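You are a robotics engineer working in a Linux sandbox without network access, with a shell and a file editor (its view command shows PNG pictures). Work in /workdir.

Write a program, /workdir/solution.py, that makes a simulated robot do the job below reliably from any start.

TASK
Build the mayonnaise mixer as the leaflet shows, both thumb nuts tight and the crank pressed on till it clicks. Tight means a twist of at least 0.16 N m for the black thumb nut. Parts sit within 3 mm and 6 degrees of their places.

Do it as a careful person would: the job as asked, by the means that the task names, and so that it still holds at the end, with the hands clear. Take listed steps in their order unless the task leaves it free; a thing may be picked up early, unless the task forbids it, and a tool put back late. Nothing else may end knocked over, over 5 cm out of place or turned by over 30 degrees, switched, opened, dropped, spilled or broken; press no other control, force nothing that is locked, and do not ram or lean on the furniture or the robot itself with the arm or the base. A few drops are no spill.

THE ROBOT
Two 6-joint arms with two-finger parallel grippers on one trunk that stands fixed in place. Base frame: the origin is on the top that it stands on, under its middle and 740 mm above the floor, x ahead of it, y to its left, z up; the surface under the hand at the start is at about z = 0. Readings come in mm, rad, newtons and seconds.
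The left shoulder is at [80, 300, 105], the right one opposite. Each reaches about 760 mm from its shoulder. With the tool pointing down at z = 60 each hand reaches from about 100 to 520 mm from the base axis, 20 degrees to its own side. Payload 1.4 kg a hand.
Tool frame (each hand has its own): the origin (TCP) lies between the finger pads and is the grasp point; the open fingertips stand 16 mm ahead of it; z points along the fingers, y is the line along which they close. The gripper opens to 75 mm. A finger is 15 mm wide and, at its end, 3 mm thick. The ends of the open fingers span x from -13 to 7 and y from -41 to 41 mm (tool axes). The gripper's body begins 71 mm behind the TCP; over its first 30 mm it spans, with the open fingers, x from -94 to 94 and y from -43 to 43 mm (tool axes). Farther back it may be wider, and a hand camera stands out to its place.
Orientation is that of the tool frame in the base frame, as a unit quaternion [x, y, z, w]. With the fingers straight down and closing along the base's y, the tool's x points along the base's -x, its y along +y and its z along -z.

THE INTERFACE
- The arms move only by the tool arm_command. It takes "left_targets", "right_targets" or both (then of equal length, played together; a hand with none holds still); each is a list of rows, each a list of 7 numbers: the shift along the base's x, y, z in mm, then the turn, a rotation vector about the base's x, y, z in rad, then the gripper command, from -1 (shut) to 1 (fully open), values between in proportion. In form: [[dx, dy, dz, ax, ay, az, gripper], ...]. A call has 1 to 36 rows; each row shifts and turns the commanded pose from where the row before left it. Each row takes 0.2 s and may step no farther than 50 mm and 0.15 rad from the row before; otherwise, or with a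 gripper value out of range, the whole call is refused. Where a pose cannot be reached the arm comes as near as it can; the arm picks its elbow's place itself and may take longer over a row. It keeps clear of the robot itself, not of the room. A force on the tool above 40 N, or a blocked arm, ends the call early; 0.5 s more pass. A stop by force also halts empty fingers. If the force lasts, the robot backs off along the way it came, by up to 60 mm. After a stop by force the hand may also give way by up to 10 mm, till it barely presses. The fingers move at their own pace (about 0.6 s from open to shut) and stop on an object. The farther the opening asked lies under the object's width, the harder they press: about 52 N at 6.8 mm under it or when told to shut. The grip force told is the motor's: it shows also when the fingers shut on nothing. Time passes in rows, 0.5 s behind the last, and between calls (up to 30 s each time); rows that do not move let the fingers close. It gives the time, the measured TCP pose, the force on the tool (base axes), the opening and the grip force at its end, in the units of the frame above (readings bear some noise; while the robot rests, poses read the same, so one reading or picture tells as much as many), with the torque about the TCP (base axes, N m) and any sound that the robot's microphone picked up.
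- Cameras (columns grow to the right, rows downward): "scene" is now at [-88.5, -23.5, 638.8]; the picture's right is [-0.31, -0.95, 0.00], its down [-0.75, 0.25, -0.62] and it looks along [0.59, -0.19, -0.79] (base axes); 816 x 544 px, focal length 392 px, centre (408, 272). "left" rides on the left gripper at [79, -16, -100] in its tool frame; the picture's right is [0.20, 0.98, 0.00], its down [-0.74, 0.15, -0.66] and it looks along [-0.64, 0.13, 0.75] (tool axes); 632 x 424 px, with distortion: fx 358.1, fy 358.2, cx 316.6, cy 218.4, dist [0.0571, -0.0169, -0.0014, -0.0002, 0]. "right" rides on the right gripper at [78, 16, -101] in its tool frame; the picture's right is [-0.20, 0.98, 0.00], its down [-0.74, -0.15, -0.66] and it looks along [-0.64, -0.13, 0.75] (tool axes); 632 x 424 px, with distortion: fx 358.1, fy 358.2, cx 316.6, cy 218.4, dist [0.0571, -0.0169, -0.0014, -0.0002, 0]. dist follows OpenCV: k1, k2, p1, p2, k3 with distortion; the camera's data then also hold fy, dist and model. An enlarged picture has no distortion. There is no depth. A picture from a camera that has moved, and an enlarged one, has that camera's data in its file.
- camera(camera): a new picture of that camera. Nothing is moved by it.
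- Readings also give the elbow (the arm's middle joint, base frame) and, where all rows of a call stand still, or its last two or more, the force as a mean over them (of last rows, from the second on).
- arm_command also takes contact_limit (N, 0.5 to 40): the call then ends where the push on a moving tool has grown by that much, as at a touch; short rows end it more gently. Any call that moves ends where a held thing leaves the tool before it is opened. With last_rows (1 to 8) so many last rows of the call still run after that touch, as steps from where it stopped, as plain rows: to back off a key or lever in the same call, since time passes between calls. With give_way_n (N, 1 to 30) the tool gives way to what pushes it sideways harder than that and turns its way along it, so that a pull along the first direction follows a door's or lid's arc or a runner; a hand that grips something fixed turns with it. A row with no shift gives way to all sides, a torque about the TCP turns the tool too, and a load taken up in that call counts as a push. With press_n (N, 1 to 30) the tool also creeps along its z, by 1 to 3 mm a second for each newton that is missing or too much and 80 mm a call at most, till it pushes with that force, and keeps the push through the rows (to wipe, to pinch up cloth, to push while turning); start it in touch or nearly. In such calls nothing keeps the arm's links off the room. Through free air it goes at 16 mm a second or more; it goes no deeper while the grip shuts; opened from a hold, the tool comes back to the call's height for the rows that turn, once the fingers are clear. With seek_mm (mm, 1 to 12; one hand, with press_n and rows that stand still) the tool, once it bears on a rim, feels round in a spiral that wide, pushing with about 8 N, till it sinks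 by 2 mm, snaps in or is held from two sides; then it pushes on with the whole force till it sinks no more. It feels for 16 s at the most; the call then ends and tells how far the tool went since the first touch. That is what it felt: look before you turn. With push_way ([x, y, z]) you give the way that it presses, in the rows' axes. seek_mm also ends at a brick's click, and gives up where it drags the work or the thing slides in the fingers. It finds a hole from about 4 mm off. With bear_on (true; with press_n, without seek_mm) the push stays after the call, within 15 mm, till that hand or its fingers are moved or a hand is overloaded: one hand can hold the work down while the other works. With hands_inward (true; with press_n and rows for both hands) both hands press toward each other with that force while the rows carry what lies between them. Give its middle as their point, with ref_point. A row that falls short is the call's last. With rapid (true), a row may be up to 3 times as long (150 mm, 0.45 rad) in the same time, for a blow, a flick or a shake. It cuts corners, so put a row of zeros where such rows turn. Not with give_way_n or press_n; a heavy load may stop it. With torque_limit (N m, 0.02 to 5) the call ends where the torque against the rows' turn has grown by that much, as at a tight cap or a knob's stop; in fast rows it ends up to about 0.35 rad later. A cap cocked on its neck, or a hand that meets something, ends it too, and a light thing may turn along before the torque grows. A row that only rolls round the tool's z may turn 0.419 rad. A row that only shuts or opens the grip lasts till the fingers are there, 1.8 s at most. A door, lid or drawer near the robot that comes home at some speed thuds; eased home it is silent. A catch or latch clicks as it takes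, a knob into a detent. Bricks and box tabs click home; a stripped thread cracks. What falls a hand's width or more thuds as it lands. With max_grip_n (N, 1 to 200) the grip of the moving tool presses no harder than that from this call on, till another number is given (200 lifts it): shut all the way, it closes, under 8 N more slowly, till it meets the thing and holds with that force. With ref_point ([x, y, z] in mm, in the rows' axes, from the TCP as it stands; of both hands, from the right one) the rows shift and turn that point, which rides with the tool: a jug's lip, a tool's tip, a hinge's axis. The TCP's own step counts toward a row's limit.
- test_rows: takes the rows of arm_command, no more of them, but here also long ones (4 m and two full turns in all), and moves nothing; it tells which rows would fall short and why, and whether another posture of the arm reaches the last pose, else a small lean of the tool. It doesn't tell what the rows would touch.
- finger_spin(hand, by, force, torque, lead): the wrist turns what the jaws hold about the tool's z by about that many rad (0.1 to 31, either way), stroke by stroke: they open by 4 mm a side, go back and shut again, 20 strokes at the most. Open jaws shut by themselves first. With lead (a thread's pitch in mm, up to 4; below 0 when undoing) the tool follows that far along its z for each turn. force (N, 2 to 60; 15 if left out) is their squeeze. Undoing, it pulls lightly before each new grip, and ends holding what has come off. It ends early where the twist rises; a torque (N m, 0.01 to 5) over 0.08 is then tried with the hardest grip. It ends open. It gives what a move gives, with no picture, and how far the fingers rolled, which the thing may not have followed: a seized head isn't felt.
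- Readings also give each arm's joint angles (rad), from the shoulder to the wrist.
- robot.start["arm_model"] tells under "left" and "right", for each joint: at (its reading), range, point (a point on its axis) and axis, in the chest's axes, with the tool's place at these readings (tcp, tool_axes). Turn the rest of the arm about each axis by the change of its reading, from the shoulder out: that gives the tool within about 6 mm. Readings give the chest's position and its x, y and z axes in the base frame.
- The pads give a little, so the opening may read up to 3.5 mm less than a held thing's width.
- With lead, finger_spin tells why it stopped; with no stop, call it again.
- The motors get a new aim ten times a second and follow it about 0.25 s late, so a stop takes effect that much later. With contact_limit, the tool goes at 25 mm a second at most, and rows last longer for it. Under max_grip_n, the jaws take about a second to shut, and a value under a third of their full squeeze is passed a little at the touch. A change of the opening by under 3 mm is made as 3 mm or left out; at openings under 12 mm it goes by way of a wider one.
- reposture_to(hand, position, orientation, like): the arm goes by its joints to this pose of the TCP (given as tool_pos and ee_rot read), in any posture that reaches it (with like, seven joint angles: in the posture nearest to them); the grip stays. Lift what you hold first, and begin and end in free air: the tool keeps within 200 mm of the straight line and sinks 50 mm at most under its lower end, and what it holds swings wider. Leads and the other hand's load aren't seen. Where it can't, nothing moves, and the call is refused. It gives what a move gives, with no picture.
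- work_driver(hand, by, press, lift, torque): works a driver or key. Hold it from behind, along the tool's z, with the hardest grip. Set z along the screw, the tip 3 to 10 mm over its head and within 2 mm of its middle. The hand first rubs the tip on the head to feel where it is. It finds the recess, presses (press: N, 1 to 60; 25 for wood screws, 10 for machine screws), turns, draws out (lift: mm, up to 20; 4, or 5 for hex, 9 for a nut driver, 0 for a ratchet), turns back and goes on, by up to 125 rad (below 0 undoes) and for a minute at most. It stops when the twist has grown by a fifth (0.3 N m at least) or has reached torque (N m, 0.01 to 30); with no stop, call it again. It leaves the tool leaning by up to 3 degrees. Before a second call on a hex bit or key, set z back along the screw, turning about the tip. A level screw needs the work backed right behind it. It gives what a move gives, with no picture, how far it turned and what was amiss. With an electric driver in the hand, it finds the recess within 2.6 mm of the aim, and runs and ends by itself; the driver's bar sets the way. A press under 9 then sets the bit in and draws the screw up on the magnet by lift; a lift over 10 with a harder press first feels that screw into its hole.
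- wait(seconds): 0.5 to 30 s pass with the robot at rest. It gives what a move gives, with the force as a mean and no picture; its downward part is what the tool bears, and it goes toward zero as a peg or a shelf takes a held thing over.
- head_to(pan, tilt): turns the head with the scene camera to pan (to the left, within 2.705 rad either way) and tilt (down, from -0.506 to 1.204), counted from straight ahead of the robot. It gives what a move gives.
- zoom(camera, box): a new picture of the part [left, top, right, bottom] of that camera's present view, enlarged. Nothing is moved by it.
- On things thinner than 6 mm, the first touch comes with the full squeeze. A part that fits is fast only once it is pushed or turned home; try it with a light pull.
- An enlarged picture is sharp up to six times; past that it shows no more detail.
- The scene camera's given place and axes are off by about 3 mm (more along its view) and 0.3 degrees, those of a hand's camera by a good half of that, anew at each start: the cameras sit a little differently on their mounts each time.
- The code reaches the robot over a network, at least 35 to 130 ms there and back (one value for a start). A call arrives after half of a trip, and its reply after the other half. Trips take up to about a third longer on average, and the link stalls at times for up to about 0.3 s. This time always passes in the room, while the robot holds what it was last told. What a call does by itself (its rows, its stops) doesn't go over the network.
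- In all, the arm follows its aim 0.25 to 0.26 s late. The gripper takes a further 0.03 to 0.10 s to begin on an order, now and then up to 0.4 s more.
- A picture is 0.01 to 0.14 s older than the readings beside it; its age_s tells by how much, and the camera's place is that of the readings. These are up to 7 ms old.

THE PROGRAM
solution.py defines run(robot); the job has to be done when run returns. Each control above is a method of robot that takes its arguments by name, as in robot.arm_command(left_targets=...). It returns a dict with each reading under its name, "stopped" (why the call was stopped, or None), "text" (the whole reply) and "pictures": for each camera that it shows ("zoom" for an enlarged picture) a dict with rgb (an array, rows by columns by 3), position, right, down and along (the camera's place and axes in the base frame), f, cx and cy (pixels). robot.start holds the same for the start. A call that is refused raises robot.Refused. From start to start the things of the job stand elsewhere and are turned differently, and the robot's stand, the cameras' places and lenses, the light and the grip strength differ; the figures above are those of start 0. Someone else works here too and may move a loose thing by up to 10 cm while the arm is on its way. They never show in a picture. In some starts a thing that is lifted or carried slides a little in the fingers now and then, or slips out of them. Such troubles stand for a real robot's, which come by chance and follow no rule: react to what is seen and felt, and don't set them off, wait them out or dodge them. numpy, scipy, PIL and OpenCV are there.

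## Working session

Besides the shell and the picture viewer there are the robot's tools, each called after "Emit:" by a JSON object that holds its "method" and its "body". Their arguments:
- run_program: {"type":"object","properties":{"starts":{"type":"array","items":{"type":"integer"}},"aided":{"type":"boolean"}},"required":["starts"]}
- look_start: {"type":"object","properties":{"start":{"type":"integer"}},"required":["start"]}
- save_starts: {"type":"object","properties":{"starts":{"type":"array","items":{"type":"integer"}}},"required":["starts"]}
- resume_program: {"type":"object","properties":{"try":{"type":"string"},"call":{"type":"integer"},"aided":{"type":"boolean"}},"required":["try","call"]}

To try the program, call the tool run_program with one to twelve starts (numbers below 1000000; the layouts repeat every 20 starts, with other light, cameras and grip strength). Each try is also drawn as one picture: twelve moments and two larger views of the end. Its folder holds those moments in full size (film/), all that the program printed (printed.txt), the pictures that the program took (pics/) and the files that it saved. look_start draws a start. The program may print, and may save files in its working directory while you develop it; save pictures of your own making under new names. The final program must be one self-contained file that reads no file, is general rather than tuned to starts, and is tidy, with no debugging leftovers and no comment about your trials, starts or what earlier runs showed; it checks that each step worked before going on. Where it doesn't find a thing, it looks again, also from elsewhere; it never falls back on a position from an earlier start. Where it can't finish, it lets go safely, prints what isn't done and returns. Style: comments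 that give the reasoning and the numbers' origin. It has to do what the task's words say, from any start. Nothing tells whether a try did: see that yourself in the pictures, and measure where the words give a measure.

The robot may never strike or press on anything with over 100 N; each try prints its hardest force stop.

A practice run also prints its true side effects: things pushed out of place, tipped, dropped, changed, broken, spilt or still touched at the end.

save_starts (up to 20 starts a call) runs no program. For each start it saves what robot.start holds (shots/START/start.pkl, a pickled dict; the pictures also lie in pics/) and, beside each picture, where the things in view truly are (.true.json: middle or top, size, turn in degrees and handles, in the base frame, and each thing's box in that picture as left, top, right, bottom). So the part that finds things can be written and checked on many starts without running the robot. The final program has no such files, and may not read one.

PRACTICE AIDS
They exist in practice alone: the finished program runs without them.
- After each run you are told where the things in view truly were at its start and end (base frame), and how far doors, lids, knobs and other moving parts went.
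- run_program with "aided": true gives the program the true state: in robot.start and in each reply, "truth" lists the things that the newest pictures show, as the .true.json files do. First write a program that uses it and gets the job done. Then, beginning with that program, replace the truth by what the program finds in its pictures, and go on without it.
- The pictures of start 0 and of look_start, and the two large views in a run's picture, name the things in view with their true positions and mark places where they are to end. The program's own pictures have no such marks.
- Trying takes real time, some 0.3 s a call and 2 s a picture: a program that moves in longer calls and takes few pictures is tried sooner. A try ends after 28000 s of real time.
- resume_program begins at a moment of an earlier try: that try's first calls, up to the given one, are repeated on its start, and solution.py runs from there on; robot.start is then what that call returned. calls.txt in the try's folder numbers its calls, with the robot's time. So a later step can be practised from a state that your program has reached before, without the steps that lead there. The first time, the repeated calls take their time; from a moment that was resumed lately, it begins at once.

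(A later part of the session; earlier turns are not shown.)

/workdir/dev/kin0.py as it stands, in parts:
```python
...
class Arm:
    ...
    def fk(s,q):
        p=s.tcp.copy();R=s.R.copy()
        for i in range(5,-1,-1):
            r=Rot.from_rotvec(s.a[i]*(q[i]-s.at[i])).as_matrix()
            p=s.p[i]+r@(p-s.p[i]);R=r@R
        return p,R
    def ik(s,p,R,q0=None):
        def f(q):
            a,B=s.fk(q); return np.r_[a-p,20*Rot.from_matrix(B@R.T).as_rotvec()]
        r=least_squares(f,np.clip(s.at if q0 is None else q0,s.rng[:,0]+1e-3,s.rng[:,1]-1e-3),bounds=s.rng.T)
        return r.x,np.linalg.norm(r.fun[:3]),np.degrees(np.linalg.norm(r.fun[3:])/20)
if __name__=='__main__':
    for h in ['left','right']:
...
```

Emit:
{"method": "run_program", "body": {"starts": [0]}}

```text
start 0: the program ran to its end; ended at 17 s after 14 calls; force stops 0; side effects: none; picture: runs/003_start0/film.png
truly, at the start (base frame, mm): mixer jar middle [424.0, -22.0, 65.0], turned 27.0 degrees; mixer bridge middle [499.0, -245.0, 26.0], turned -90.0 degrees; wire beater middle [290.0, 40.0, 76.0], turned -90.0 degrees; small gear middle [285.0, -541.0, 19.0], turned -51.0 degrees; wire beater middle [368.0, 41.0, 29.0], turned -43.0 degrees; small gear middle [180.0, -378.0, 7.0], turned -60.0 degrees; large gear middle [396.0, -432.0, 41.0], turned 38.0 degrees; gear strap middle [425.0, -245.0, 23.0], turned -90.0 degrees; oil funnel middle [384.0, -549.0, 49.0], turned 66.0 degrees; drip pin middle [500.0, -480.0, 50.0], turned -90.0 degrees; black thumb nut middle [277.0, -605.0, 13.0], turned 117.0 degrees; black thumb nut middle [447.0, -517.0, 20.0], turned -174.0 degrees; mixer crank middle [517.0, -407.0, 23.0], turned 12.0 degrees; red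 napkin middle [481.0, 226.0, 18.0], its own corners [[499.0, 219.0, 8.0], [533.0, 145.0, 10.0], [459.0, 111.0, 1.0], [379.0, 328.0, 1.0]], 33% lying open; blue peg tin middle [270.0, 290.0, 15.0], turned -90.0 degrees; clothes peg middle [260.0, 195.0, 6.0], turned -90.0 degrees
truly, at the end (base frame, mm): mixer jar middle [424.0, -22.0, 65.0], turned 27.0 degrees; mixer bridge middle [499.0, -245.0, 26.0], turned -90.0 degrees; wire beater middle [290.0, 40.0, 76.0], turned -90.0 degrees; small gear middle [285.0, -541.0, 19.0], turned -51.0 degrees; wire beater middle [368.0, 41.0, 29.0], turned -43.0 degrees; small gear middle [180.0, -378.0, 7.0], turned -60.0 degrees; large gear middle [396.0, -432.0, 41.0], turned 38.0 degrees; gear strap middle [425.0, -245.0, 23.0], turned -90.0 degrees; oil funnel middle [384.0, -549.0, 49.0], turned 66.0 degrees; drip pin middle [500.0, -480.0, 50.0], turned -90.0 degrees; black thumb nut middle [277.0, -605.0, 13.0], turned 117.0 degrees; black thumb nut middle [447.0, -517.0, 20.0], turned -174.0 degrees; mixer crank middle [517.0, -407.0, 23.0], turned 12.0 degrees; clothes peg middle [260.0, 195.0, 6.0], turned -90.0 degrees; red napkin middle [481.0, 226.0, 18.0], its own corners [[499.0, 219.0, 8.0], [533.0, 145.0, 10.0], [459.0, 111.0, 1.0], [379.0, 328.0, 1.0]], 33% lying open; blue peg tin middle [270.0, 290.0, 15.0], turned -90.0 degrees
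 1.578, -1.07]
right_elbow: [116.1, -408.0, 349.0]
left joints allow a turn about the tool's z of: [0.175, -1.222]
chest position: [-0.0, 0.2, 105.1]
chest axes: [[1.0, 0.0, 0.0], [0.0, 1.0, 0.0], [0.0, 0.0, 1.0]]
head pan, tilt: [-0.318, 0.904]
8.079965114593506 taken
8.683250665664673 taken
9.177756786346436 2.12 times; it has an f, cx and cy of its own {'position': array([306.2, 153.9, 266.4]), 'right': array([-0.7276,  0.6859, -0.0117]), 'down': array([0.5196, 0.5624, 0.6433]), 'along': array([ 0.4478,  0.4619, -0.7656]), 'f': 758.6, 'cx': 298.3, 'cy': 248.7, 'age_s': 0.045} (421, 632, 3)
9.727376937866211 time_s: 15.0
left_tool_pos: [360.7, 210.6, 165.0]
left_ee_rot: [-0.301, 0.954, -0.01, -0.004]
left_ft_force: [0.7, 0.8, -0.3]
left_mean force: [1.13, 0.13, -0.92]
left_torque: [-0.03, -0.02, -0.06]
left_opening: 0.0
left_finger_force: 37.5
left_joint angles: [0.18, 0.286, 0.0, 1.34, 1.513, 1.55, 0.791]
left_elbow: [153.0, 283.2, 358.1]
right_tool_pos: [185.7, -628.3, 156.6]
right_ee_rot: [0.011, 1.0, -0.003, -0.002]
right_ft_force: [-0.7, 1.8, -1.9]
right_mean force: [-1.03, 2.36, -1.29]
right_torque: [-0.07, -0.02, 0.0]
right_opening: 75.0
right_finger_force: 0.1
right_joint angles: [-1.093, 0.396, 0.0, 1.222, 1.518, 1.578, -1.07]
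right_elbow: [116.1, -408.0, 349.0]
left joints allow a turn about the tool's z of: [0.175, -1.222]
chest position: [-0.0, 0.2, 105.1]
chest axes: [[1.0, 0.0, 0.0], [0.0, 1.0, 0.0], [0.0, 0.0, 1.0]]
head pan, tilt: [-0.318, 0.904]
10.258961200714111 taken
10.944382667541504 time_s: 16.6
left_tool_pos: [360.6, 210.5, 165.2]
left_ee_rot: [-0.301, 0.954, -0.01, -0.004]
left_ft_force: [0.1, 0.3, -0.2]
left_torque: [-0.03, -0.03, -0.02]
left_opening: 0.0
left_finger_force: 37.8
left_joint angles: [0.18, 0.286, 0.0, 1.34, 1.513, 1.55, 0.791]
left_elbow: [153.0, 283.2, 358.1]
right_tool_pos: [185.7, -628.4, 156.7]
right_ee_rot: [0.011, 1.0, -0.003, -0.002]
right_ft_force: [-1.5, 1.8, -2.1]
right_torque: [-0.03, 0.0, -0.01]
right_opening: 75.0
right_finger_force: 0.1
right_joint angles: [-1.093, 0.396, 0.0, 1.222, 1.518, 1.578, -1.07]
right_elbow: [116.1, -408.0, 349.0]
chest position: [-0.0, 0.2, 105.1]
chest axes: [[1.0, 0.0, 0.0], [0.0, 1.0, 0.0], [0.0, 0.0, 1.0]]
head pan, tilt: [0.251, 0.901] dict_keys([])
11.701178312301636 2.72 times; it has an f, cx and cy of its own
12.272124290466309 2.72 times; it has an f, cx and cy of its own (544, 816, 3)
12.788886547088623 5.44 times; it has an f, cx and cy of its own (544, 816, 3)
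```

```bash
cd /workdir; grep -v -E "^(left|right|chest|head)[_ ]" runs/003_start0/printed.txt | cut -c1-1500; cat runs/003_start0/calls.txt; ls runs/003_start0/pics
```

```text
0.7283971309661865 dict_keys(['stopped', 'text', '3.63 times; it has an f, cx and cy of its own', 'pictures']) dict_keys(['position', 'right', 'down', 'along', 'f', 'cx', 'cy', 'age_s', 'rgb'])
1.2449822425842285 time_s: 1.1
1.3731825351715088 {'stopped': None, 'text': 'right hand would fall short: row 2, 3 (row 2: joint 4 at its end (1 is at the shoulder); short by 8.0 mm and 0.0 rad; no clear posture reaches the last pose from here; it does with the tool turned by [0.0, -0.262, 0.0] rad about the base axes)', 'right hand would fall short': 'row 2, 3 (row 2: joint 4 at its end (1 is at the shoulder); short by 8.0 mm and 0.0 rad; no clear posture reaches the last pose from here; it does with the tool turned by [0.0, -0.262, 0.0] rad about the base axes)', 'pictures': {}}
6.03018045425415 time_s: 11.7
7.365573406219482 time_s: 13.5
8.079965114593506 taken
8.683250665664673 taken
9.177756786346436 2.12 times; it has an f, cx and cy of its own {'position': array([306.2, 153.9, 266.4]), 'right': array([-0.7276,  0.6859, -0.0117]), 'down': array([0.5196, 0.5624, 0.6433]), 'along': array([ 0.4478,  0.4619, -0.7656]), 'f': 758.6, 'cx': 298.3, 'cy': 248.7, 'age_s': 0.045} (421, 632, 3)
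9.727376937866211 time_s: 15.0
10.258961200714111 taken
10.944382667541504 time_s: 16.6
11.701178312301636 2.72 times; it has an f, cx and cy of its own
12.272124290466309 2.72 times; it has an f, cx and cy of its own (544, 816, 3)
12.788886547088623 5.44 times; it has an f, cx and cy of its own (544, 816, 3)
1 0.1 s zoom
2 1.1 s arm_command
3 1.2 s test_rows
4 11.7 s wait
5 13.5 s arm_command
6 13.6 s camera
7 13.7 s camera
8 13.8 s zoom
9 15.0 s arm_command
10 15.1 s camera
11 16.6 s head_to
12 16.6 s zoom
13 16.7 s zoom
14 16.8 s zoom
000_left.json
000_left.png
000_right.json
000_right.png
000_scene.json
000_scene.png
001_zoom.json
001_zoom.png
007_scene.json
007_scene.png
008_left.json
008_left.png
009_zoom.json
009_zoom.png
011_left.json
011_left.png
013_zoom.json
013_zoom.png
014_zoom.json
014_zoom.png
015_zoom.json
015_zoom.png
```

View /workdir/runs/003_start0/pics/013_zoom.png

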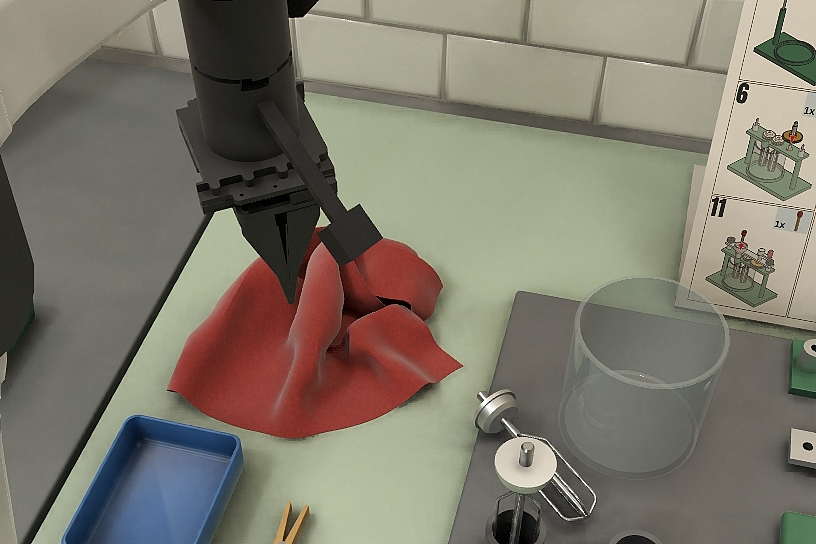

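View /workdir/runs/003_start0/pics/011_left.png

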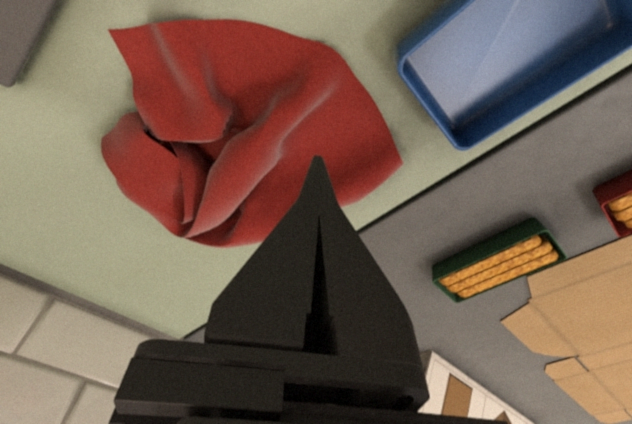

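View /workdir/runs/003_start0/pics/001_zoom.png

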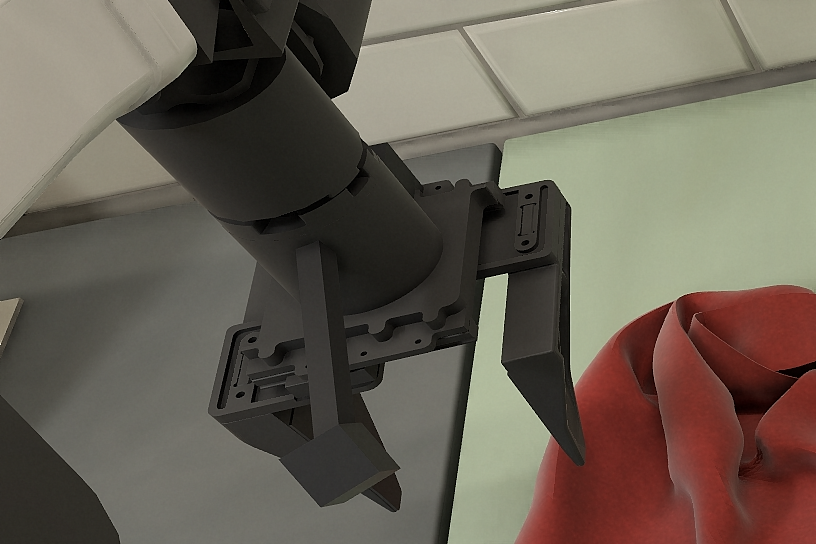

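```bash
cd /workdir/dev; cat > ex.py <<'EOF'
"""exploration helpers"""
import numpy as np, pickle, time
from scipy.spatial.transform import Rotation as Rot
from kin0 import Arm
D=np.diag([-1.,1,-1])
def rz(a): return Rot.from_euler('z',a,degrees=True).as_matrix()
def ry(a): return Rot.from_euler('y',a,degrees=True).as_matrix()
def rx(a): return Rot.from_euler('x',a,degrees=True).as_matrix()
class Ex:
    def __init__(s,robot):
        s.r=robot; s.last=robot.start; s.arm={h:Arm(robot.start,h) for h in('left','right')}
        s.cmd={h:s.pose(h) for h in s.arm}; s.grip={h:1. for h in s.arm}; s.log=[]
    def pose(s,h): return np.array(s.last[h+'_tool_pos']),Rot.from_quat(s.last[h+'_ee_rot']).as_matrix()
    def q(s,h): return np.array(s.last[h+'_joint angles'])[[0,1,3,4,5,6]]
    def ori(s,h,p,lean=0,roll=0,side=0):
        az=np.degrees(np.arctan2(p[1]-(300 if h=='left' else -300),p[0]-60))
        return rz(az)@ry(-lean)@rx(side)@rz(roll)@D
    def rows(s,h,rows,**k):
        s.last=s.r.arm_command(**{h+'_targets':[list(map(float,r)) for r in rows]},**k)
        p,R=s.cmd[h]
        for r in rows: p=p+r[:3]; R=Rot.from_rotvec(r[3:6]).as_matrix()@R
        s.cmd[h]=(p,R); s.grip[h]=rows[-1][6]
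        return s.last
    def goto(s,h,p,R,joint=True,step=30,**k):
        p=np.array(p,float); p0,R0=s.cmd[h]; A=s.arm[h]
        q0=A.ik(p0,R0,s.q(h))[0]; q1,e1,e2=A.ik(p,R,q0)
        if e1>1 or e2>.5: print('UNREACHABLE',p,e1,e2); p,R=A.fk(q1); R=Rot.from_matrix(R).as_matrix()
        w=Rot.from_matrix(R@R0.T).as_rotvec()
        n=int(max(np.linalg.norm(p-p0)/step,np.linalg.norm(w)/.1,np.abs(q1-q0).max()/.1))+1
        if joint: P=[(p0,R0)]+[A.fk(q0+(q1-q0)*i/n) for i in range(1,n)]+[(p,R)]
        else: P=[(p0+(p-p0)*i/n,Rot.from_rotvec(w*i/n).as_matrix()@R0) for i in range(n+1)]
        rows=[np.r_[b[0]-a[0],Rot.from_matrix(b[1]@a[1].T).as_rotvec(),s.grip[h]] for a,b in zip(P,P[1:])]
        for i in range(0,len(rows),36): s.rows(h,rows[i:i+36],**k)
        s.show(h)
    def show(s,h,tag=''):
        p,R=s.pose(h); a,B=s.cmd[h]
        print(tag,h[0],'t',s.last['time_s'],p,'err',(p-a).round(1),np.degrees(Rot.from_matrix(R@B.T).as_rotvec()).round(1),'F',s.last[h+'_ft_force'],s.last['stopped'] or '')
    def pic(s,cam,box=None,tag=''):
        r=s.r.camera(camera=cam) if box is None else s.r.zoom(camera=cam,box=[float(b) for b in box])
        P=dict(r['pictures']['zoom' if box is not None else cam]); P.update(cam=cam,box=box,tag=tag,read={k:v for k,v in s.last.items() if k not in('pictures','text')},truth=r.get('truth'))
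        s.log.append(P); return P
    def save(s): pickle.dump(s.log,open('log.pkl','wb'))
def proj(P,X):
    d=np.array(X,float)-P['position']; z=d@P['along']
    return np.array([P['cx']+P['f']*(d@P['right'])/z,P['cy']+P['f']*(d@P['down'])/z])
def boxat(P,X,zoom):
    u=proj(P,X); H,W=P['rgb'].shape[:2]; w,h=W/zoom/2,H/zoom/2
    u=np.clip(u,[w,h],[W-w,H-h]); return [u[0]-w,u[1]-h,u[0]+w,u[1]+h]
EOF
cd ..; cat > solution.py <<'EOF'
import sys; sys.path.insert(0,'/workdir/dev')
from ex import *
def run(robot):
    e=Ex(robot); h='right'
    p=[230,-520,260]; e.goto(h,p,e.ori(h,p,30))
    for d in ([.5,0,0],[0,.5,0],[0,0,.5],[-.5,0,0],[0,-.5,0],[0,0,-.5]):
        for i in range(5): e.rows(h,[np.r_[d,0,0,0,1]]); e.show(h,str(d))
    for i in range(3): e.rows(h,[np.r_[0,0,0,0,0,0,1]]); e.show(h,'zero')
    for d in ([3,0,0],[0,3,0],[0,0,3],[-3,0,0],[0,-3,0],[0,0,-3]):
        for i in range(3): e.rows(h,[np.r_[d,0,0,0,1]]); e.show(h,str(d))
    p=[120,-600,230]; e.goto(h,p,e.ori(h,p,30))
    S=e.pic('scene')
    for X in ([310,-150,110],[310,-340,110],[310,-245,30],[499,-180,20],[499,-310,20],[425,-180,20],[425,-310,20],[290,40,80],[368,41,30],[424,-22,60],[285,-541,19],[180,-378,7],[396,-432,41],[384,-549,49],[500,-480,50],[517,-407,23]):
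        e.pic('scene',boxat(S,X,6 if X[2]!=30 or X[0]==368 else 4),str(X))
    for p,lean,roll,side in (([300,-300,260],25,0,0),([330,-250,250],10,80,-35),([330,-250,250],10,-80,35),([430,-250,230],25,-80,35),([400,-450,180],10,0,0),([380,-440,120],0,0,0),([470,-420,110],10,0,0),([280,-530,70],0,0,0)):
        e.goto(h,p,e.ori(h,p,lean,roll,side)); e.pic(h); e.pic('scene',boxat(S,np.array(p)+[0,0,40],2.5))
    e.save()
EOF
```

```text
(no output)
```

Emit:
{"method": "run_program", "body": {"starts": [0]}}

```text
start 0: the program crashed; ended at 0 s after 0 calls; force stops 0; side effects: none; picture: runs/004_start0/film.png
truly, at the start (base frame, mm): mixer jar middle [424.0, -22.0, 65.0], turned 27.0 degrees; mixer bridge middle [499.0, -245.0, 26.0], turned -90.0 degrees; wire beater middle [290.0, 40.0, 76.0], turned -90.0 degrees; small gear middle [285.0, -541.0, 19.0], turned -51.0 degrees; wire beater middle [368.0, 41.0, 29.0], turned -43.0 degrees; small gear middle [180.0, -378.0, 7.0], turned -60.0 degrees; large gear middle [396.0, -432.0, 41.0], turned 38.0 degrees; gear strap middle [425.0, -245.0, 23.0], turned -90.0 degrees; oil funnel middle [384.0, -549.0, 49.0], turned 66.0 degrees; drip pin middle [500.0, -480.0, 50.0], turned -90.0 degrees; black thumb nut middle [277.0, -605.0, 13.0], turned 117.0 degrees; black thumb nut middle [447.0, -517.0, 20.0], turned -174.0 degrees; mixer crank middle [517.0, -407.0, 23.0], turned 12.0 degrees; red napkin middle [481.0, 226.0, 18.0], its own corners [[499.0, 219.0, 8.0], [533.0, 145.0, 10.0], [459.0, 111.0, 1.0], [379.0, 328.0, 1.0]], 33% lying open; blue peg tin middle [270.0, 290.0, 15.0], turned -90.0 degrees; clothes peg middle [260.0, 195.0, 6.0], turned -90.0 degrees
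truly, at the end (base frame, mm): mixer jar middle [424.0, -22.0, 65.0], turned 27.0 degrees; mixer bridge middle [499.0, -245.0, 26.0], turned -90.0 degrees; wire beater middle [290.0, 40.0, 76.0], turned -90.0 degrees; small gear middle [285.0, -541.0, 19.0], turned -51.0 degrees; wire beater middle [368.0, 41.0, 29.0], turned -43.0 degrees; small gear middle [180.0, -378.0, 7.0], turned -60.0 degrees; large gear middle [396.0, -432.0, 41.0], turned 38.0 degrees; gear strap middle [425.0, -245.0, 23.0], turned -90.0 degrees; oil funnel middle [384.0, -549.0, 49.0], turned 66.0 degrees; drip pin middle [500.0, -480.0, 50.0], turned -90.0 degrees; black thumb nut middle [277.0, -605.0, 13.0], turned 117.0 degrees; black thumb nut middle [447.0, -517.0, 20.0], turned -174.0 degrees; mixer crank middle [517.0, -407.0, 23.0], turned 12.0 degrees; red napkin middle [481.0, 226.0, 18.0], its own corners [[499.0, 219.0, 8.0], [533.0, 145.0, 10.0], [459.0, 111.0, 1.0], [379.0, 328.0, 1.0]], 33% lying open; blue peg tin middle [270.0, 290.0, 15.0], turned -90.0 degrees; clothes peg middle [260.0, 195.0, 6.0], turned -90.0 degrees
Traceback (most recent call last):
  File "solution.py", line 2, in <module>
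    from ex import *
  File "/workdir/dev/ex.py", line 4, in <module>
    from kin0 import Arm
  File "/workdir/dev/kin0.py", line 4, in <module>
    st=pickle.load(open('../shots/0/start.pkl','rb'))
                   ~~~~^^^^^^^^^^^^^^^^^^^^^^^^^^^^^
FileNotFoundError: [Errno 2] No such file or directory: '../shots/0/start.pkl'
```

```bash
cd /workdir/dev; sed -i "s#'../shots/0#'/workdir/shots/0#" kin0.py
```

```text
(no output)
```

Emit:
{"method": "run_program", "body": {"starts": [0]}}

```text
start 0: the program ran to its end; ended at 72 s after 94 calls; force stops 0; side effects: none; picture: runs/005_start0/film.png
truly, at the start (base frame, mm): mixer jar middle [424.0, -22.0, 65.0], turned 27.0 degrees; mixer bridge middle [499.0, -245.0, 26.0], turned -90.0 degrees; wire beater middle [290.0, 40.0, 76.0], turned -90.0 degrees; small gear middle [285.0, -541.0, 19.0], turned -51.0 degrees; wire beater middle [368.0, 41.0, 29.0], turned -43.0 degrees; small gear middle [180.0, -378.0, 7.0], turned -60.0 degrees; large gear middle [396.0, -432.0, 41.0], turned 38.0 degrees; gear strap middle [425.0, -245.0, 23.0], turned -90.0 degrees; oil funnel middle [384.0, -549.0, 49.0], turned 66.0 degrees; drip pin middle [500.0, -480.0, 50.0], turned -90.0 degrees; black thumb nut middle [277.0, -605.0, 13.0], turned 117.0 degrees; black thumb nut middle [447.0, -517.0, 20.0], turned -174.0 degrees; mixer crank middle [517.0, -407.0, 23.0], turned 12.0 degrees; red napkin middle [481.0, 226.0, 18.0], its own corners [[499.0, 219.0, 8.0], [533.0, 145.0, 10.0], [459.0, 111.0, 1.0], [379.0, 328.0, 1.0]], 33% lying open; blue peg tin middle [270.0, 290.0, 15.0], turned -90.0 degrees; clothes peg middle [260.0, 195.0, 6.0], turned -90.0 degrees
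truly, at the end (base frame, mm): mixer jar middle [424.0, -22.0, 65.0], turned 27.0 degrees; mixer bridge middle [499.0, -245.0, 26.0], turned -90.0 degrees; wire beater middle [290.0, 40.0, 76.0], turned -90.0 degrees; small gear middle [285.0, -541.0, 19.0], turned -51.0 degrees; wire beater middle [368.0, 41.0, 29.0], turned -43.0 degrees; small gear middle [180.0, -378.0, 7.0], turned -60.0 degrees; large gear middle [396.0, -432.0, 41.0], turned 38.0 degrees; gear strap middle [425.0, -245.0, 23.0], turned -90.0 degrees; oil funnel middle [356.0, -572.0, 28.0], turned 99.0 degrees; drip pin middle [500.0, -480.0, 50.0], turned -90.0 degrees; black thumb nut middle [277.0, -605.0, 13.0], turned 117.0 degrees; black thumb nut middle [447.0, -517.0, 20.0], turned -174.0 degrees; mixer crank middle [517.0, -407.0, 23.0], turned 12.0 degrees; red napkin middle [481.0, 226.0, 18.0], its own corners [[499.0, 219.0, 8.0], [533.0, 145.0, 10.0], [459.0, 111.0, 1.0], [379.0, 328.0, 1.0]], 33% lying open; blue peg tin middle [270.0, 290.0, 15.0], turned -90.0 degrees; clothes peg middle [260.0, 195.0, 6.0], turned -90.0 degrees
[0.9 0.6 0.7] F [-1.2, -0.4, -0.8] 
[0, 3, 0] r t 32.2 [ 235.1 -513.6  258.9] err [-3.9  3.4 -1.1] [1.  0.4 0.7] F [-2.1, 0.1, 0.2] 
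[0, 3, 0] r t 33.0 [ 236.9 -511.6  258.9] err [-2.1  2.4 -1.1] [1.2 0.4 0.8] F [-0.7, -1.7, 1.4] 
[0, 3, 0] r t 33.8 [ 238.7 -510.1  258.8] err [-0.3  0.9 -1.2] [1.2 0.2 0.9] F [0.4, -1.7, 2.6] 
[0, 0, 3] r t 34.5 [ 238.8 -510.   258.8] err [-0.2  1.  -4.2] [1.2 0.2 0.8] F [-0.7, 0.1, 0.2] 
[0, 0, 3] r t 35.3 [ 239.  -509.9  258.9] err [ 0.   1.1 -7.1] [1.2 0.2 0.8] F [-1.9, 0.2, -2.5] 
[0, 0, 3] r t 36.1 [ 240.5 -511.3  264.5] err [ 1.5 -0.3 -4.5] [ 0.5 -0.5  0.8] F [-1.7, 0.1, -2.8] 
[-3, 0, 0] r t 36.9 [ 239.8 -511.7  264.8] err [ 3.8 -0.7 -4.2] [ 0.4 -0.5  0.7] F [-0.6, 0.2, -1.8] 
[-3, 0, 0] r t 37.7 [ 239.  -512.3  265. ] err [ 6.  -1.3 -4. ] [ 0.4 -0.5  0.6] F [0.9, 0.4, -1.0] 
[-3, 0, 0] r t 38.5 [ 235.8 -515.1  265.3] err [ 5.8 -4.1 -3.7] [ 0.4 -0.4  0. ] F [0.6, -1.2, -0.7] 
[0, -3, 0] r t 39.3 [ 234.2 -516.3  265.2] err [ 4.2 -2.3 -3.8] [ 0.1 -0.3 -0.1] F [0.6, 0.7, -1.0] 
[0, -3, 0] r t 40.1 [ 232.1 -518.2  265.4] err [ 2.1 -1.2 -3.6] [-0.  -0.1 -0.2] F [0.0, 0.9, -2.4] 
[0, -3, 0] r t 40.9 [ 230.7 -519.8  266.5] err [ 0.7  0.2 -2.5] [-0.2 -0.2 -0.4] F [-0.5, 2.2, -2.8] 
[0, 0, -3] r t 41.7 [ 230.  -520.5  266.6] err [ 0.  -0.5  0.6] [-0.3 -0.1 -0.2] F [-0.3, 0.1, 0.1] 
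[0, 0, -3] r t 42.5 [ 230.  -520.5  266.5] err [ 0.  -0.5  3.5] [-0.3 -0.1 -0.2] F [1.2, -0.5, 2.4] 
[0, 0, -3] r t 43.3 [ 228.7 -518.9  260.7] err [-1.3  1.1  0.7] [ 0.6  0.5 -0.2] F [0.6, -0.7, 2.9] 
 r t 44.9 [ 118.5 -593.6  235.9] err [-1.5  6.4  5.9] [-0.3  0.3 -0.1] F [-0.3, -0.3, 1.5] 
 r t 49.9 [ 305.9 -299.9  251.6] err [ 5.9  0.1 -8.4] [ 0.8  0.9 -0.5] F [0.2, 0.8, -2.2] 
UNREACHABLE [ 330. -250.  250.] 0.33377279732065673 11.228157498662055
 r t 54.3 [ 331.6 -246.6  252.5] err [1.5 3.5 2.8] [ 3.6 -1.9 -1.2] F [-0.5, 0.8, 0.9] 
UNREACHABLE [ 330. -250.  250.] 0.33542122502322963 11.284777022449262
 r t 61.3 [ 331.2 -251.5  248.9] err [ 1.1 -1.7 -0.8] [-2.4 -2.   1.3] F [0.6, 0.3, 0.5] 
 r t 63.0 [ 419.1 -252.4  225.2] err [-10.9  -2.4  -4.8] [-0.9  2.2 -0.2] F [-2.9, 1.3, -2.0] 
 r t 66.0 [ 404.1 -443.   182.3] err [4.1 7.  2.3] [ 1.1 -2.  -1.1] F [-2.7, 0.9, -2.6] 
 r t 67.4 [ 378.5 -435.2  129.6] err [-1.5  4.8  9.6] [ 0.5 -0.6 -0.3] F [0.3, -0.2, 0.6] 
 r t 69.0 [ 458.9 -415.1  114.4] err [-11.1   4.9   4.4] [ 1.1  0.9 -0.3] F [-5.1, 2.0, -1.8] 
 r t 71.4 [ 279.3 -526.9   66. ] err [-0.7  3.1 -4. ] [ 1.8  1.7 -0. ] F [2.6, -2.5, 0.7]
```

```bash
cd /workdir; head -48 runs/005_start0/printed.txt | cut -c1-130; cat > dev/sheet.py <<'EOF'
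import sys,pickle,numpy as np,cv2
def sheet(ims,path,cols=2,w=None):
    ims=[np.ascontiguousarray(i) for i in ims]
    if w: ims=[cv2.resize(i,(w,int(i.shape[0]*w/i.shape[1])),interpolation=cv2.INTER_AREA) for i in ims]
    H=max(i.shape[0] for i in ims);W=max(i.shape[1] for i in ims); rows=-(-len(ims)//cols)
    S=np.zeros((H*rows,W*cols,3),np.uint8)
    for k,i in enumerate(ims): S[H*(k//cols):H*(k//cols)+i.shape[0],W*(k%cols):W*(k%cols)+i.shape[1]]=i
    cv2.imwrite(path,S[...,::-1],[cv2.IMWRITE_JPEG_QUALITY,92])
if __name__=='__main__':
    L=pickle.load(open(sys.argv[1],'rb')); idx=eval(sys.argv[2]); cols=int(sys.argv[3]) if len(sys.argv)>3 else 2
    sheet([cv2.putText(L[i]['rgb'].copy(),str(i),(5,20),0,.7,(255,0,0),2) for i in idx],'/tmp/s.jpg',cols,int(sys.argv[4]) if len(sys.argv)>4 else None)
EOF
python3 dev/sheet.py runs/005_start0/log.pkl "range(17,33,2)" 2
```

```text
 r t 2.8 [ 225.3 -520.8  260.2] err [-4.7 -0.8  0.2] [0.3 1.5 1.3] F [0.4, -2.5, 3.6] 
[0.5, 0, 0] r t 3.6 [ 226.  -520.   259.9] err [-4.5  0.  -0.1] [0.6 1.1 0.3] F [0.1, -1.0, 3.1] 
[0.5, 0, 0] r t 4.4 [ 227.4 -519.7  260.1] err [-3.6  0.3  0.1] [0.6 1.  0.3] F [1.1, -1.2, 2.5] 
[0.5, 0, 0] r t 5.2 [ 227.5 -519.7  260. ] err [-4.   0.3  0. ] [0.7 0.9 0.2] F [0.9, -1.7, 2.6] 
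[0.5, 0, 0] r t 6.0 [ 227.9 -519.3  259.7] err [-4.1  0.7 -0.3] [0.5 0.9 0.1] F [-0.5, -0.9, 1.5] 
[0.5, 0, 0] r t 6.8 [ 228.4 -519.1  259.6] err [-4.1  0.9 -0.4] [0.6 0.9 0.4] F [0.3, -0.6, 2.6] 
[0, 0.5, 0] r t 7.6 [ 228.5 -519.   259.6] err [-4.   0.5 -0.4] [0.6 0.8 0.3] F [-0.1, -0.4, 2.1] 
[0, 0.5, 0] r t 8.4 [ 228.5 -519.   259.5] err [-4.   0.  -0.5] [0.6 0.8 0.3] F [-0.2, -2.1, 1.4] 
[0, 0.5, 0] r t 9.2 [ 228.7 -518.7  259.5] err [-3.8 -0.2 -0.5] [0.6 0.8 0.3] F [0.6, -1.6, 2.5] 
[0, 0.5, 0] r t 10.0 [ 228.8 -518.7  259.5] err [-3.7 -0.7 -0.5] [0.6 0.8 0.3] F [0.6, -1.5, 2.2] 
[0, 0.5, 0] r t 10.8 [ 229.3 -517.9  259.3] err [-3.2 -0.4 -0.7] [0.7 0.9 0.4] F [-0.6, -2.3, 2.5] 
[0, 0, 0.5] r t 11.6 [ 229.4 -517.8  259.2] err [-3.1 -0.3 -1.3] [0.8 0.8 0.5] F [0.4, -2.2, 1.9] 
[0, 0, 0.5] r t 12.3 [ 229.4 -517.8  259.2] err [-3.1 -0.3 -1.8] [0.8 0.8 0.5] F [0.6, -1.1, 2.3] 
[0, 0, 0.5] r t 13.1 [ 229.4 -517.7  259.2] err [-3.1 -0.2 -2.3] [0.8 0.8 0.5] F [-0.1, -0.9, 2.1] 
[0, 0, 0.5] r t 13.9 [ 230.1 -517.3  259. ] err [-2.4  0.2 -3. ] [0.8 0.8 0.5] F [-0.7, -1.1, 0.8] 
[0, 0, 0.5] r t 14.7 [ 230.4 -517.   259. ] err [-2.1  0.5 -3.5] [0.8 0.8 0.5] F [-0.8, -1.1, 0.8] 
[-0.5, 0, 0] r t 15.5 [ 230.4 -517.1  259.1] err [-1.6  0.4 -3.4] [0.8 0.8 0.5] F [0.1, -1.1, 0.6] 
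[-0.5, 0, 0] r t 16.3 [ 230.2 -517.2  259.1] err [-1.3  0.3 -3.4] [0.8 0.8 0.5] F [0.6, 0.5, 0.3] 
[-0.5, 0, 0] r t 17.1 [ 230.2 -517.2  259.1] err [-0.8  0.3 -3.4] [0.8 0.8 0.5] F [-0.3, -0.5, 1.4] 
[-0.5, 0, 0] r t 17.9 [ 230.1 -517.2  259.2] err [-0.4  0.3 -3.3] [0.8 0.8 0.4] F [0.2, -1.2, 0.5] 
[-0.5, 0, 0] r t 18.7 [ 229.7 -517.5  259.2] err [-0.3  0.  -3.3] [0.8 0.7 0.2] F [-0.2, -0.5, 0.1] 
[0, -0.5, 0] r t 19.5 [ 229.3 -517.8  259.5] err [-0.7  0.2 -3. ] [0.8 0.7 0.2] F [0.6, -0.1, 1.1] 
[0, -0.5, 0] r t 20.3 [ 229.3 -517.9  259.4] err [-0.7  0.6 -3.1] [0.8 0.7 0.2] F [0.3, 0.0, 0.3] 
[0, -0.5, 0] r t 21.1 [ 229.3 -517.9  259.4] err [-0.7  1.1 -3.1] [0.8 0.7 0.2] F [0.9, -0.6, 1.1] 
[0, -0.5, 0] r t 21.9 [ 229.2 -518.   259.5] err [-0.8  1.5 -3. ] [0.8 0.7 0.2] F [0.2, -0.1, 0.5] 
[0, -0.5, 0] r t 22.7 [ 229.2 -518.   259.5] err [-0.8  2.  -3. ] [0.8 0.7 0.2] F [0.3, 1.3, -0.1] 
[0, 0, -0.5] r t 23.5 [ 229.1 -518.   259.5] err [-0.9  2.  -2.5] [0.8 0.7 0.2] F [1.5, 0.1, 0.1] 
[0, 0, -0.5] r t 24.2 [ 229.1 -518.1  259.5] err [-0.9  1.9 -2. ] [0.8 0.7 0.2] F [0.4, 1.0, 1.0] 
[0, 0, -0.5] r t 25.0 [ 229.  -518.1  259.5] err [-1.   1.9 -1.5] [0.7 0.7 0.2] F [0.5, -0.3, 1.7] 
[0, 0, -0.5] r t 25.8 [ 228.9 -518.2  259.5] err [-1.1  1.8 -1. ] [0.7 0.7 0.2] F [1.7, -0.3, 0.7] 
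[0, 0, -0.5] r t 26.6 [ 228.9 -518.2  259.4] err [-1.1  1.8 -0.6] [0.7 0.7 0.2] F [0.3, 0.3, 1.6] 
zero r t 27.4 [ 228.9 -518.2  259.4] err [-1.1  1.8 -0.6] [0.7 0.7 0.2] F [0.8, -0.2, 2.2] 
zero r t 28.2 [ 228.8 -518.2  259.4] err [-1.2  1.8 -0.6] [0.7 0.7 0.2] F [0.8, -0.3, 1.5] 
zero r t 29.0 [ 228.8 -518.2  259.3] err [-1.2  1.8 -0.7] [0.9 0.7 0.1] F [1.2, -1.1, 1.5] 
[3, 0, 0] r t 29.8 [ 229.7 -517.6  259.2] err [-3.3  2.4 -0.8] [0.8 0.7 0.2] F [0.6, -0.6, 0.8] 
[3, 0, 0] r t 30.6 [ 230.1 -517.5  258.9] err [-5.9  2.5 -1.1] [0.8 0.8 0.4] F [0.1, -1.1, 1.1] 
[3, 0, 0] r t 31.4 [ 233.4 -515.1  258.7] err [-5.6  4.9 -1.3] [0.9 0.6 0.7] F [-1.2, -0.4, -0.8] 
[0, 3, 0] r t 32.2 [ 235.1 -513.6  258.9] err [-3.9  3.4 -1.1] [1.  0.4 0.7] F [-2.1, 0.1, 0.2] 
[0, 3, 0] r t 33.0 [ 236.9 -511.6  258.9] err [-2.1  2.4 -1.1] [1.2 0.4 0.8] F [-0.7, -1.7, 1.4] 
[0, 3, 0] r t 33.8 [ 238.7 -510.1  258.8] err [-0.3  0.9 -1.2] [1.2 0.2 0.9] F [0.4, -1.7, 2.6] 
[0, 0, 3] r t 34.5 [ 238.8 -510.   258.8] err [-0.2  1.  -4.2] [1.2 0.2 0.8] F [-0.7, 0.1, 0.2] 
[0, 0, 3] r t 35.3 [ 239.  -509.9  258.9] err [ 0.   1.1 -7.1] [1.2 0.2 0.8] F [-1.9, 0.2, -2.5] 
[0, 0, 3] r t 36.1 [ 240.5 -511.3  264.5] err [ 1.5 -0.3 -4.5] [ 0.5 -0.5  0.8] F [-1.7, 0.1, -2.8] 
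[-3, 0, 0] r t 36.9 [ 239.8 -511.7  264.8] err [ 3.8 -0.7 -4.2] [ 0.4 -0.5  0.7] F [-0.6, 0.2, -1.8] 
[-3, 0, 0] r t 37.7 [ 239.  -512.3  265. ] err [ 6.  -1.3 -4. ] [ 0.4 -0.5  0.6] F [0.9, 0.4, -1.0] 
[-3, 0, 0] r t 38.5 [ 235.8 -515.1  265.3] err [ 5.8 -4.1 -3.7] [ 0.4 -0.4  0. ] F [0.6, -1.2, -0.7] 
[0, -3, 0] r t 39.3 [ 234.2 -516.3  265.2] err [ 4.2 -2.3 -3.8] [ 0.1 -0.3 -0.1] F [0.6, 0.7, -1.0] 
[0, -3, 0] r t 40.1 [ 232.1 -518.2  265.4] err [ 2.1 -1.2 -3.6] [-0.  -0.1 -0.2] F [0.0, 0.9, -2.4] 
```

View /tmp/s.jpg

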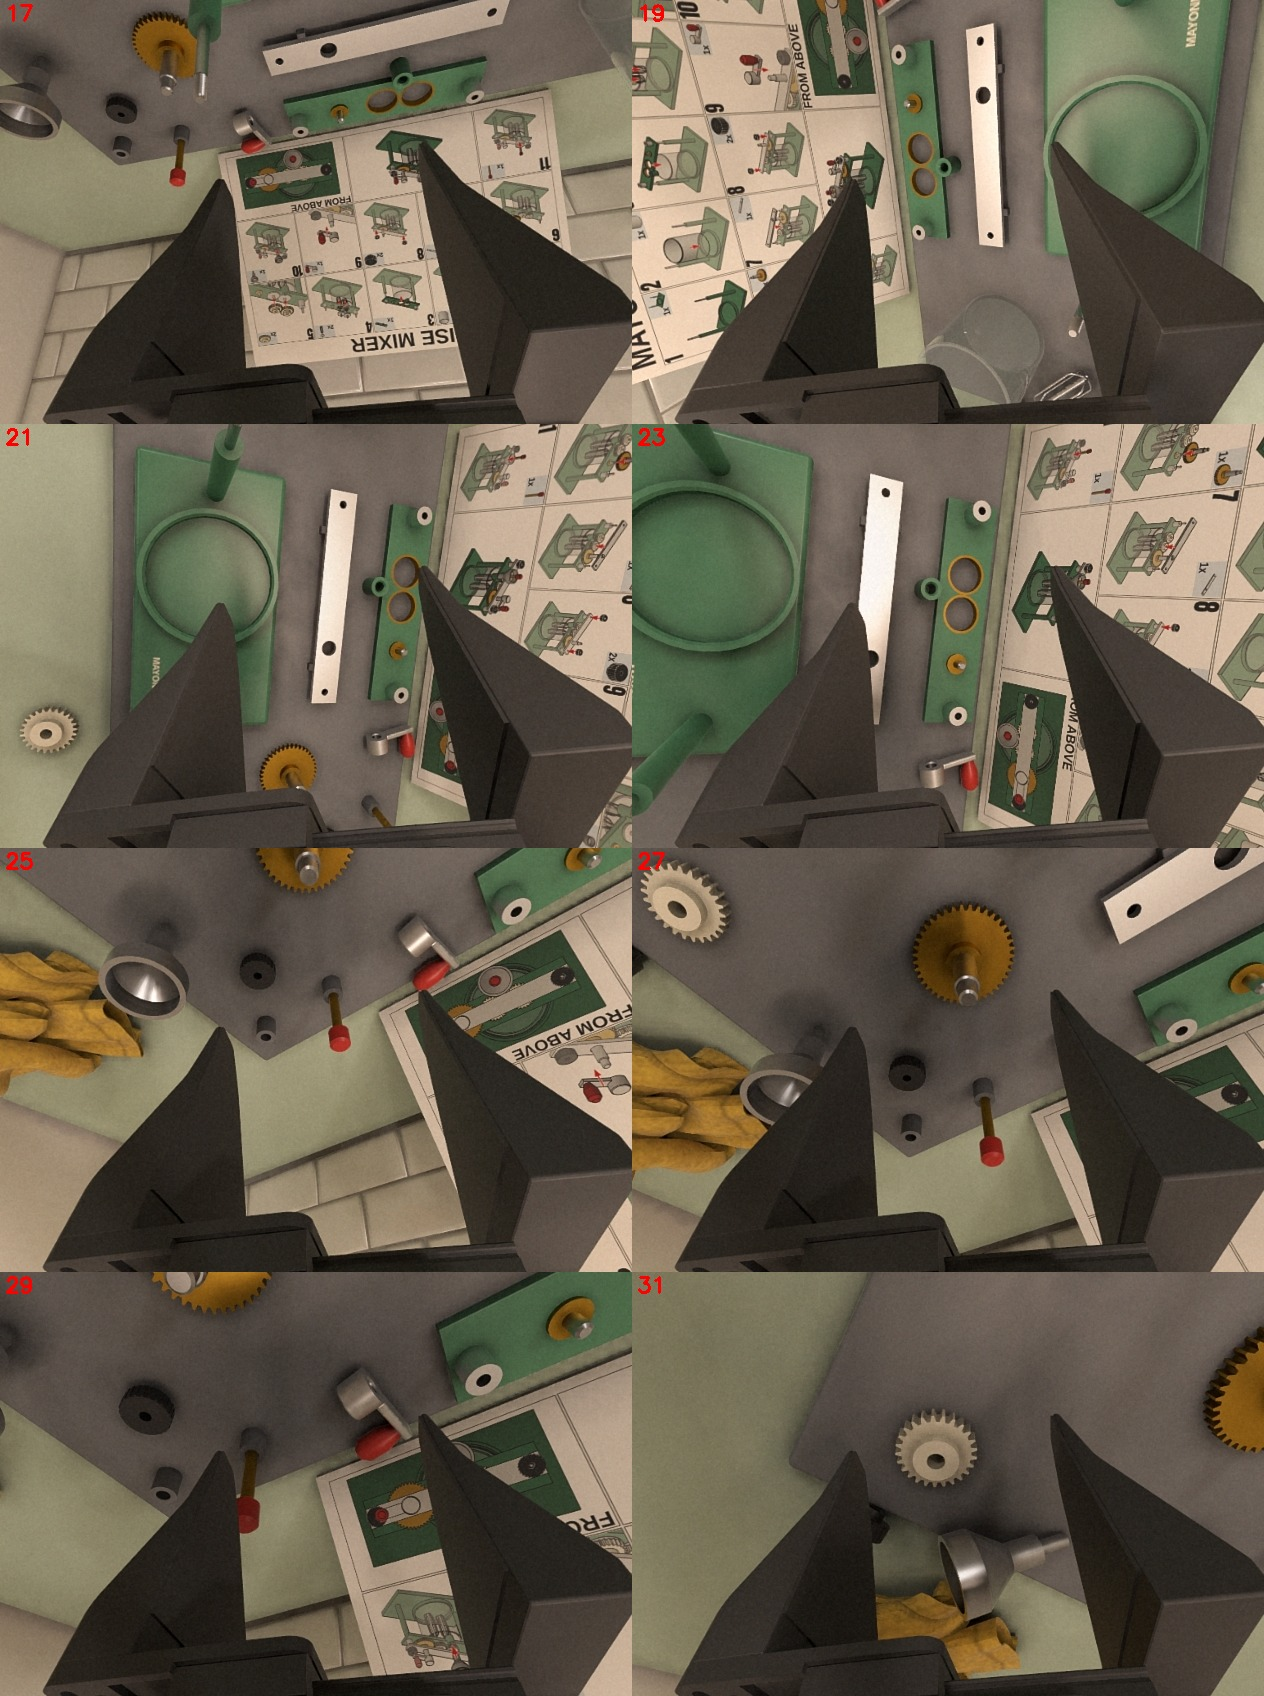

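```bash
cd /workdir; python3 dev/sheet.py runs/005_start0/log.pkl "[1,2,4,5,8,9]" 2
```

```text
(no output)
```

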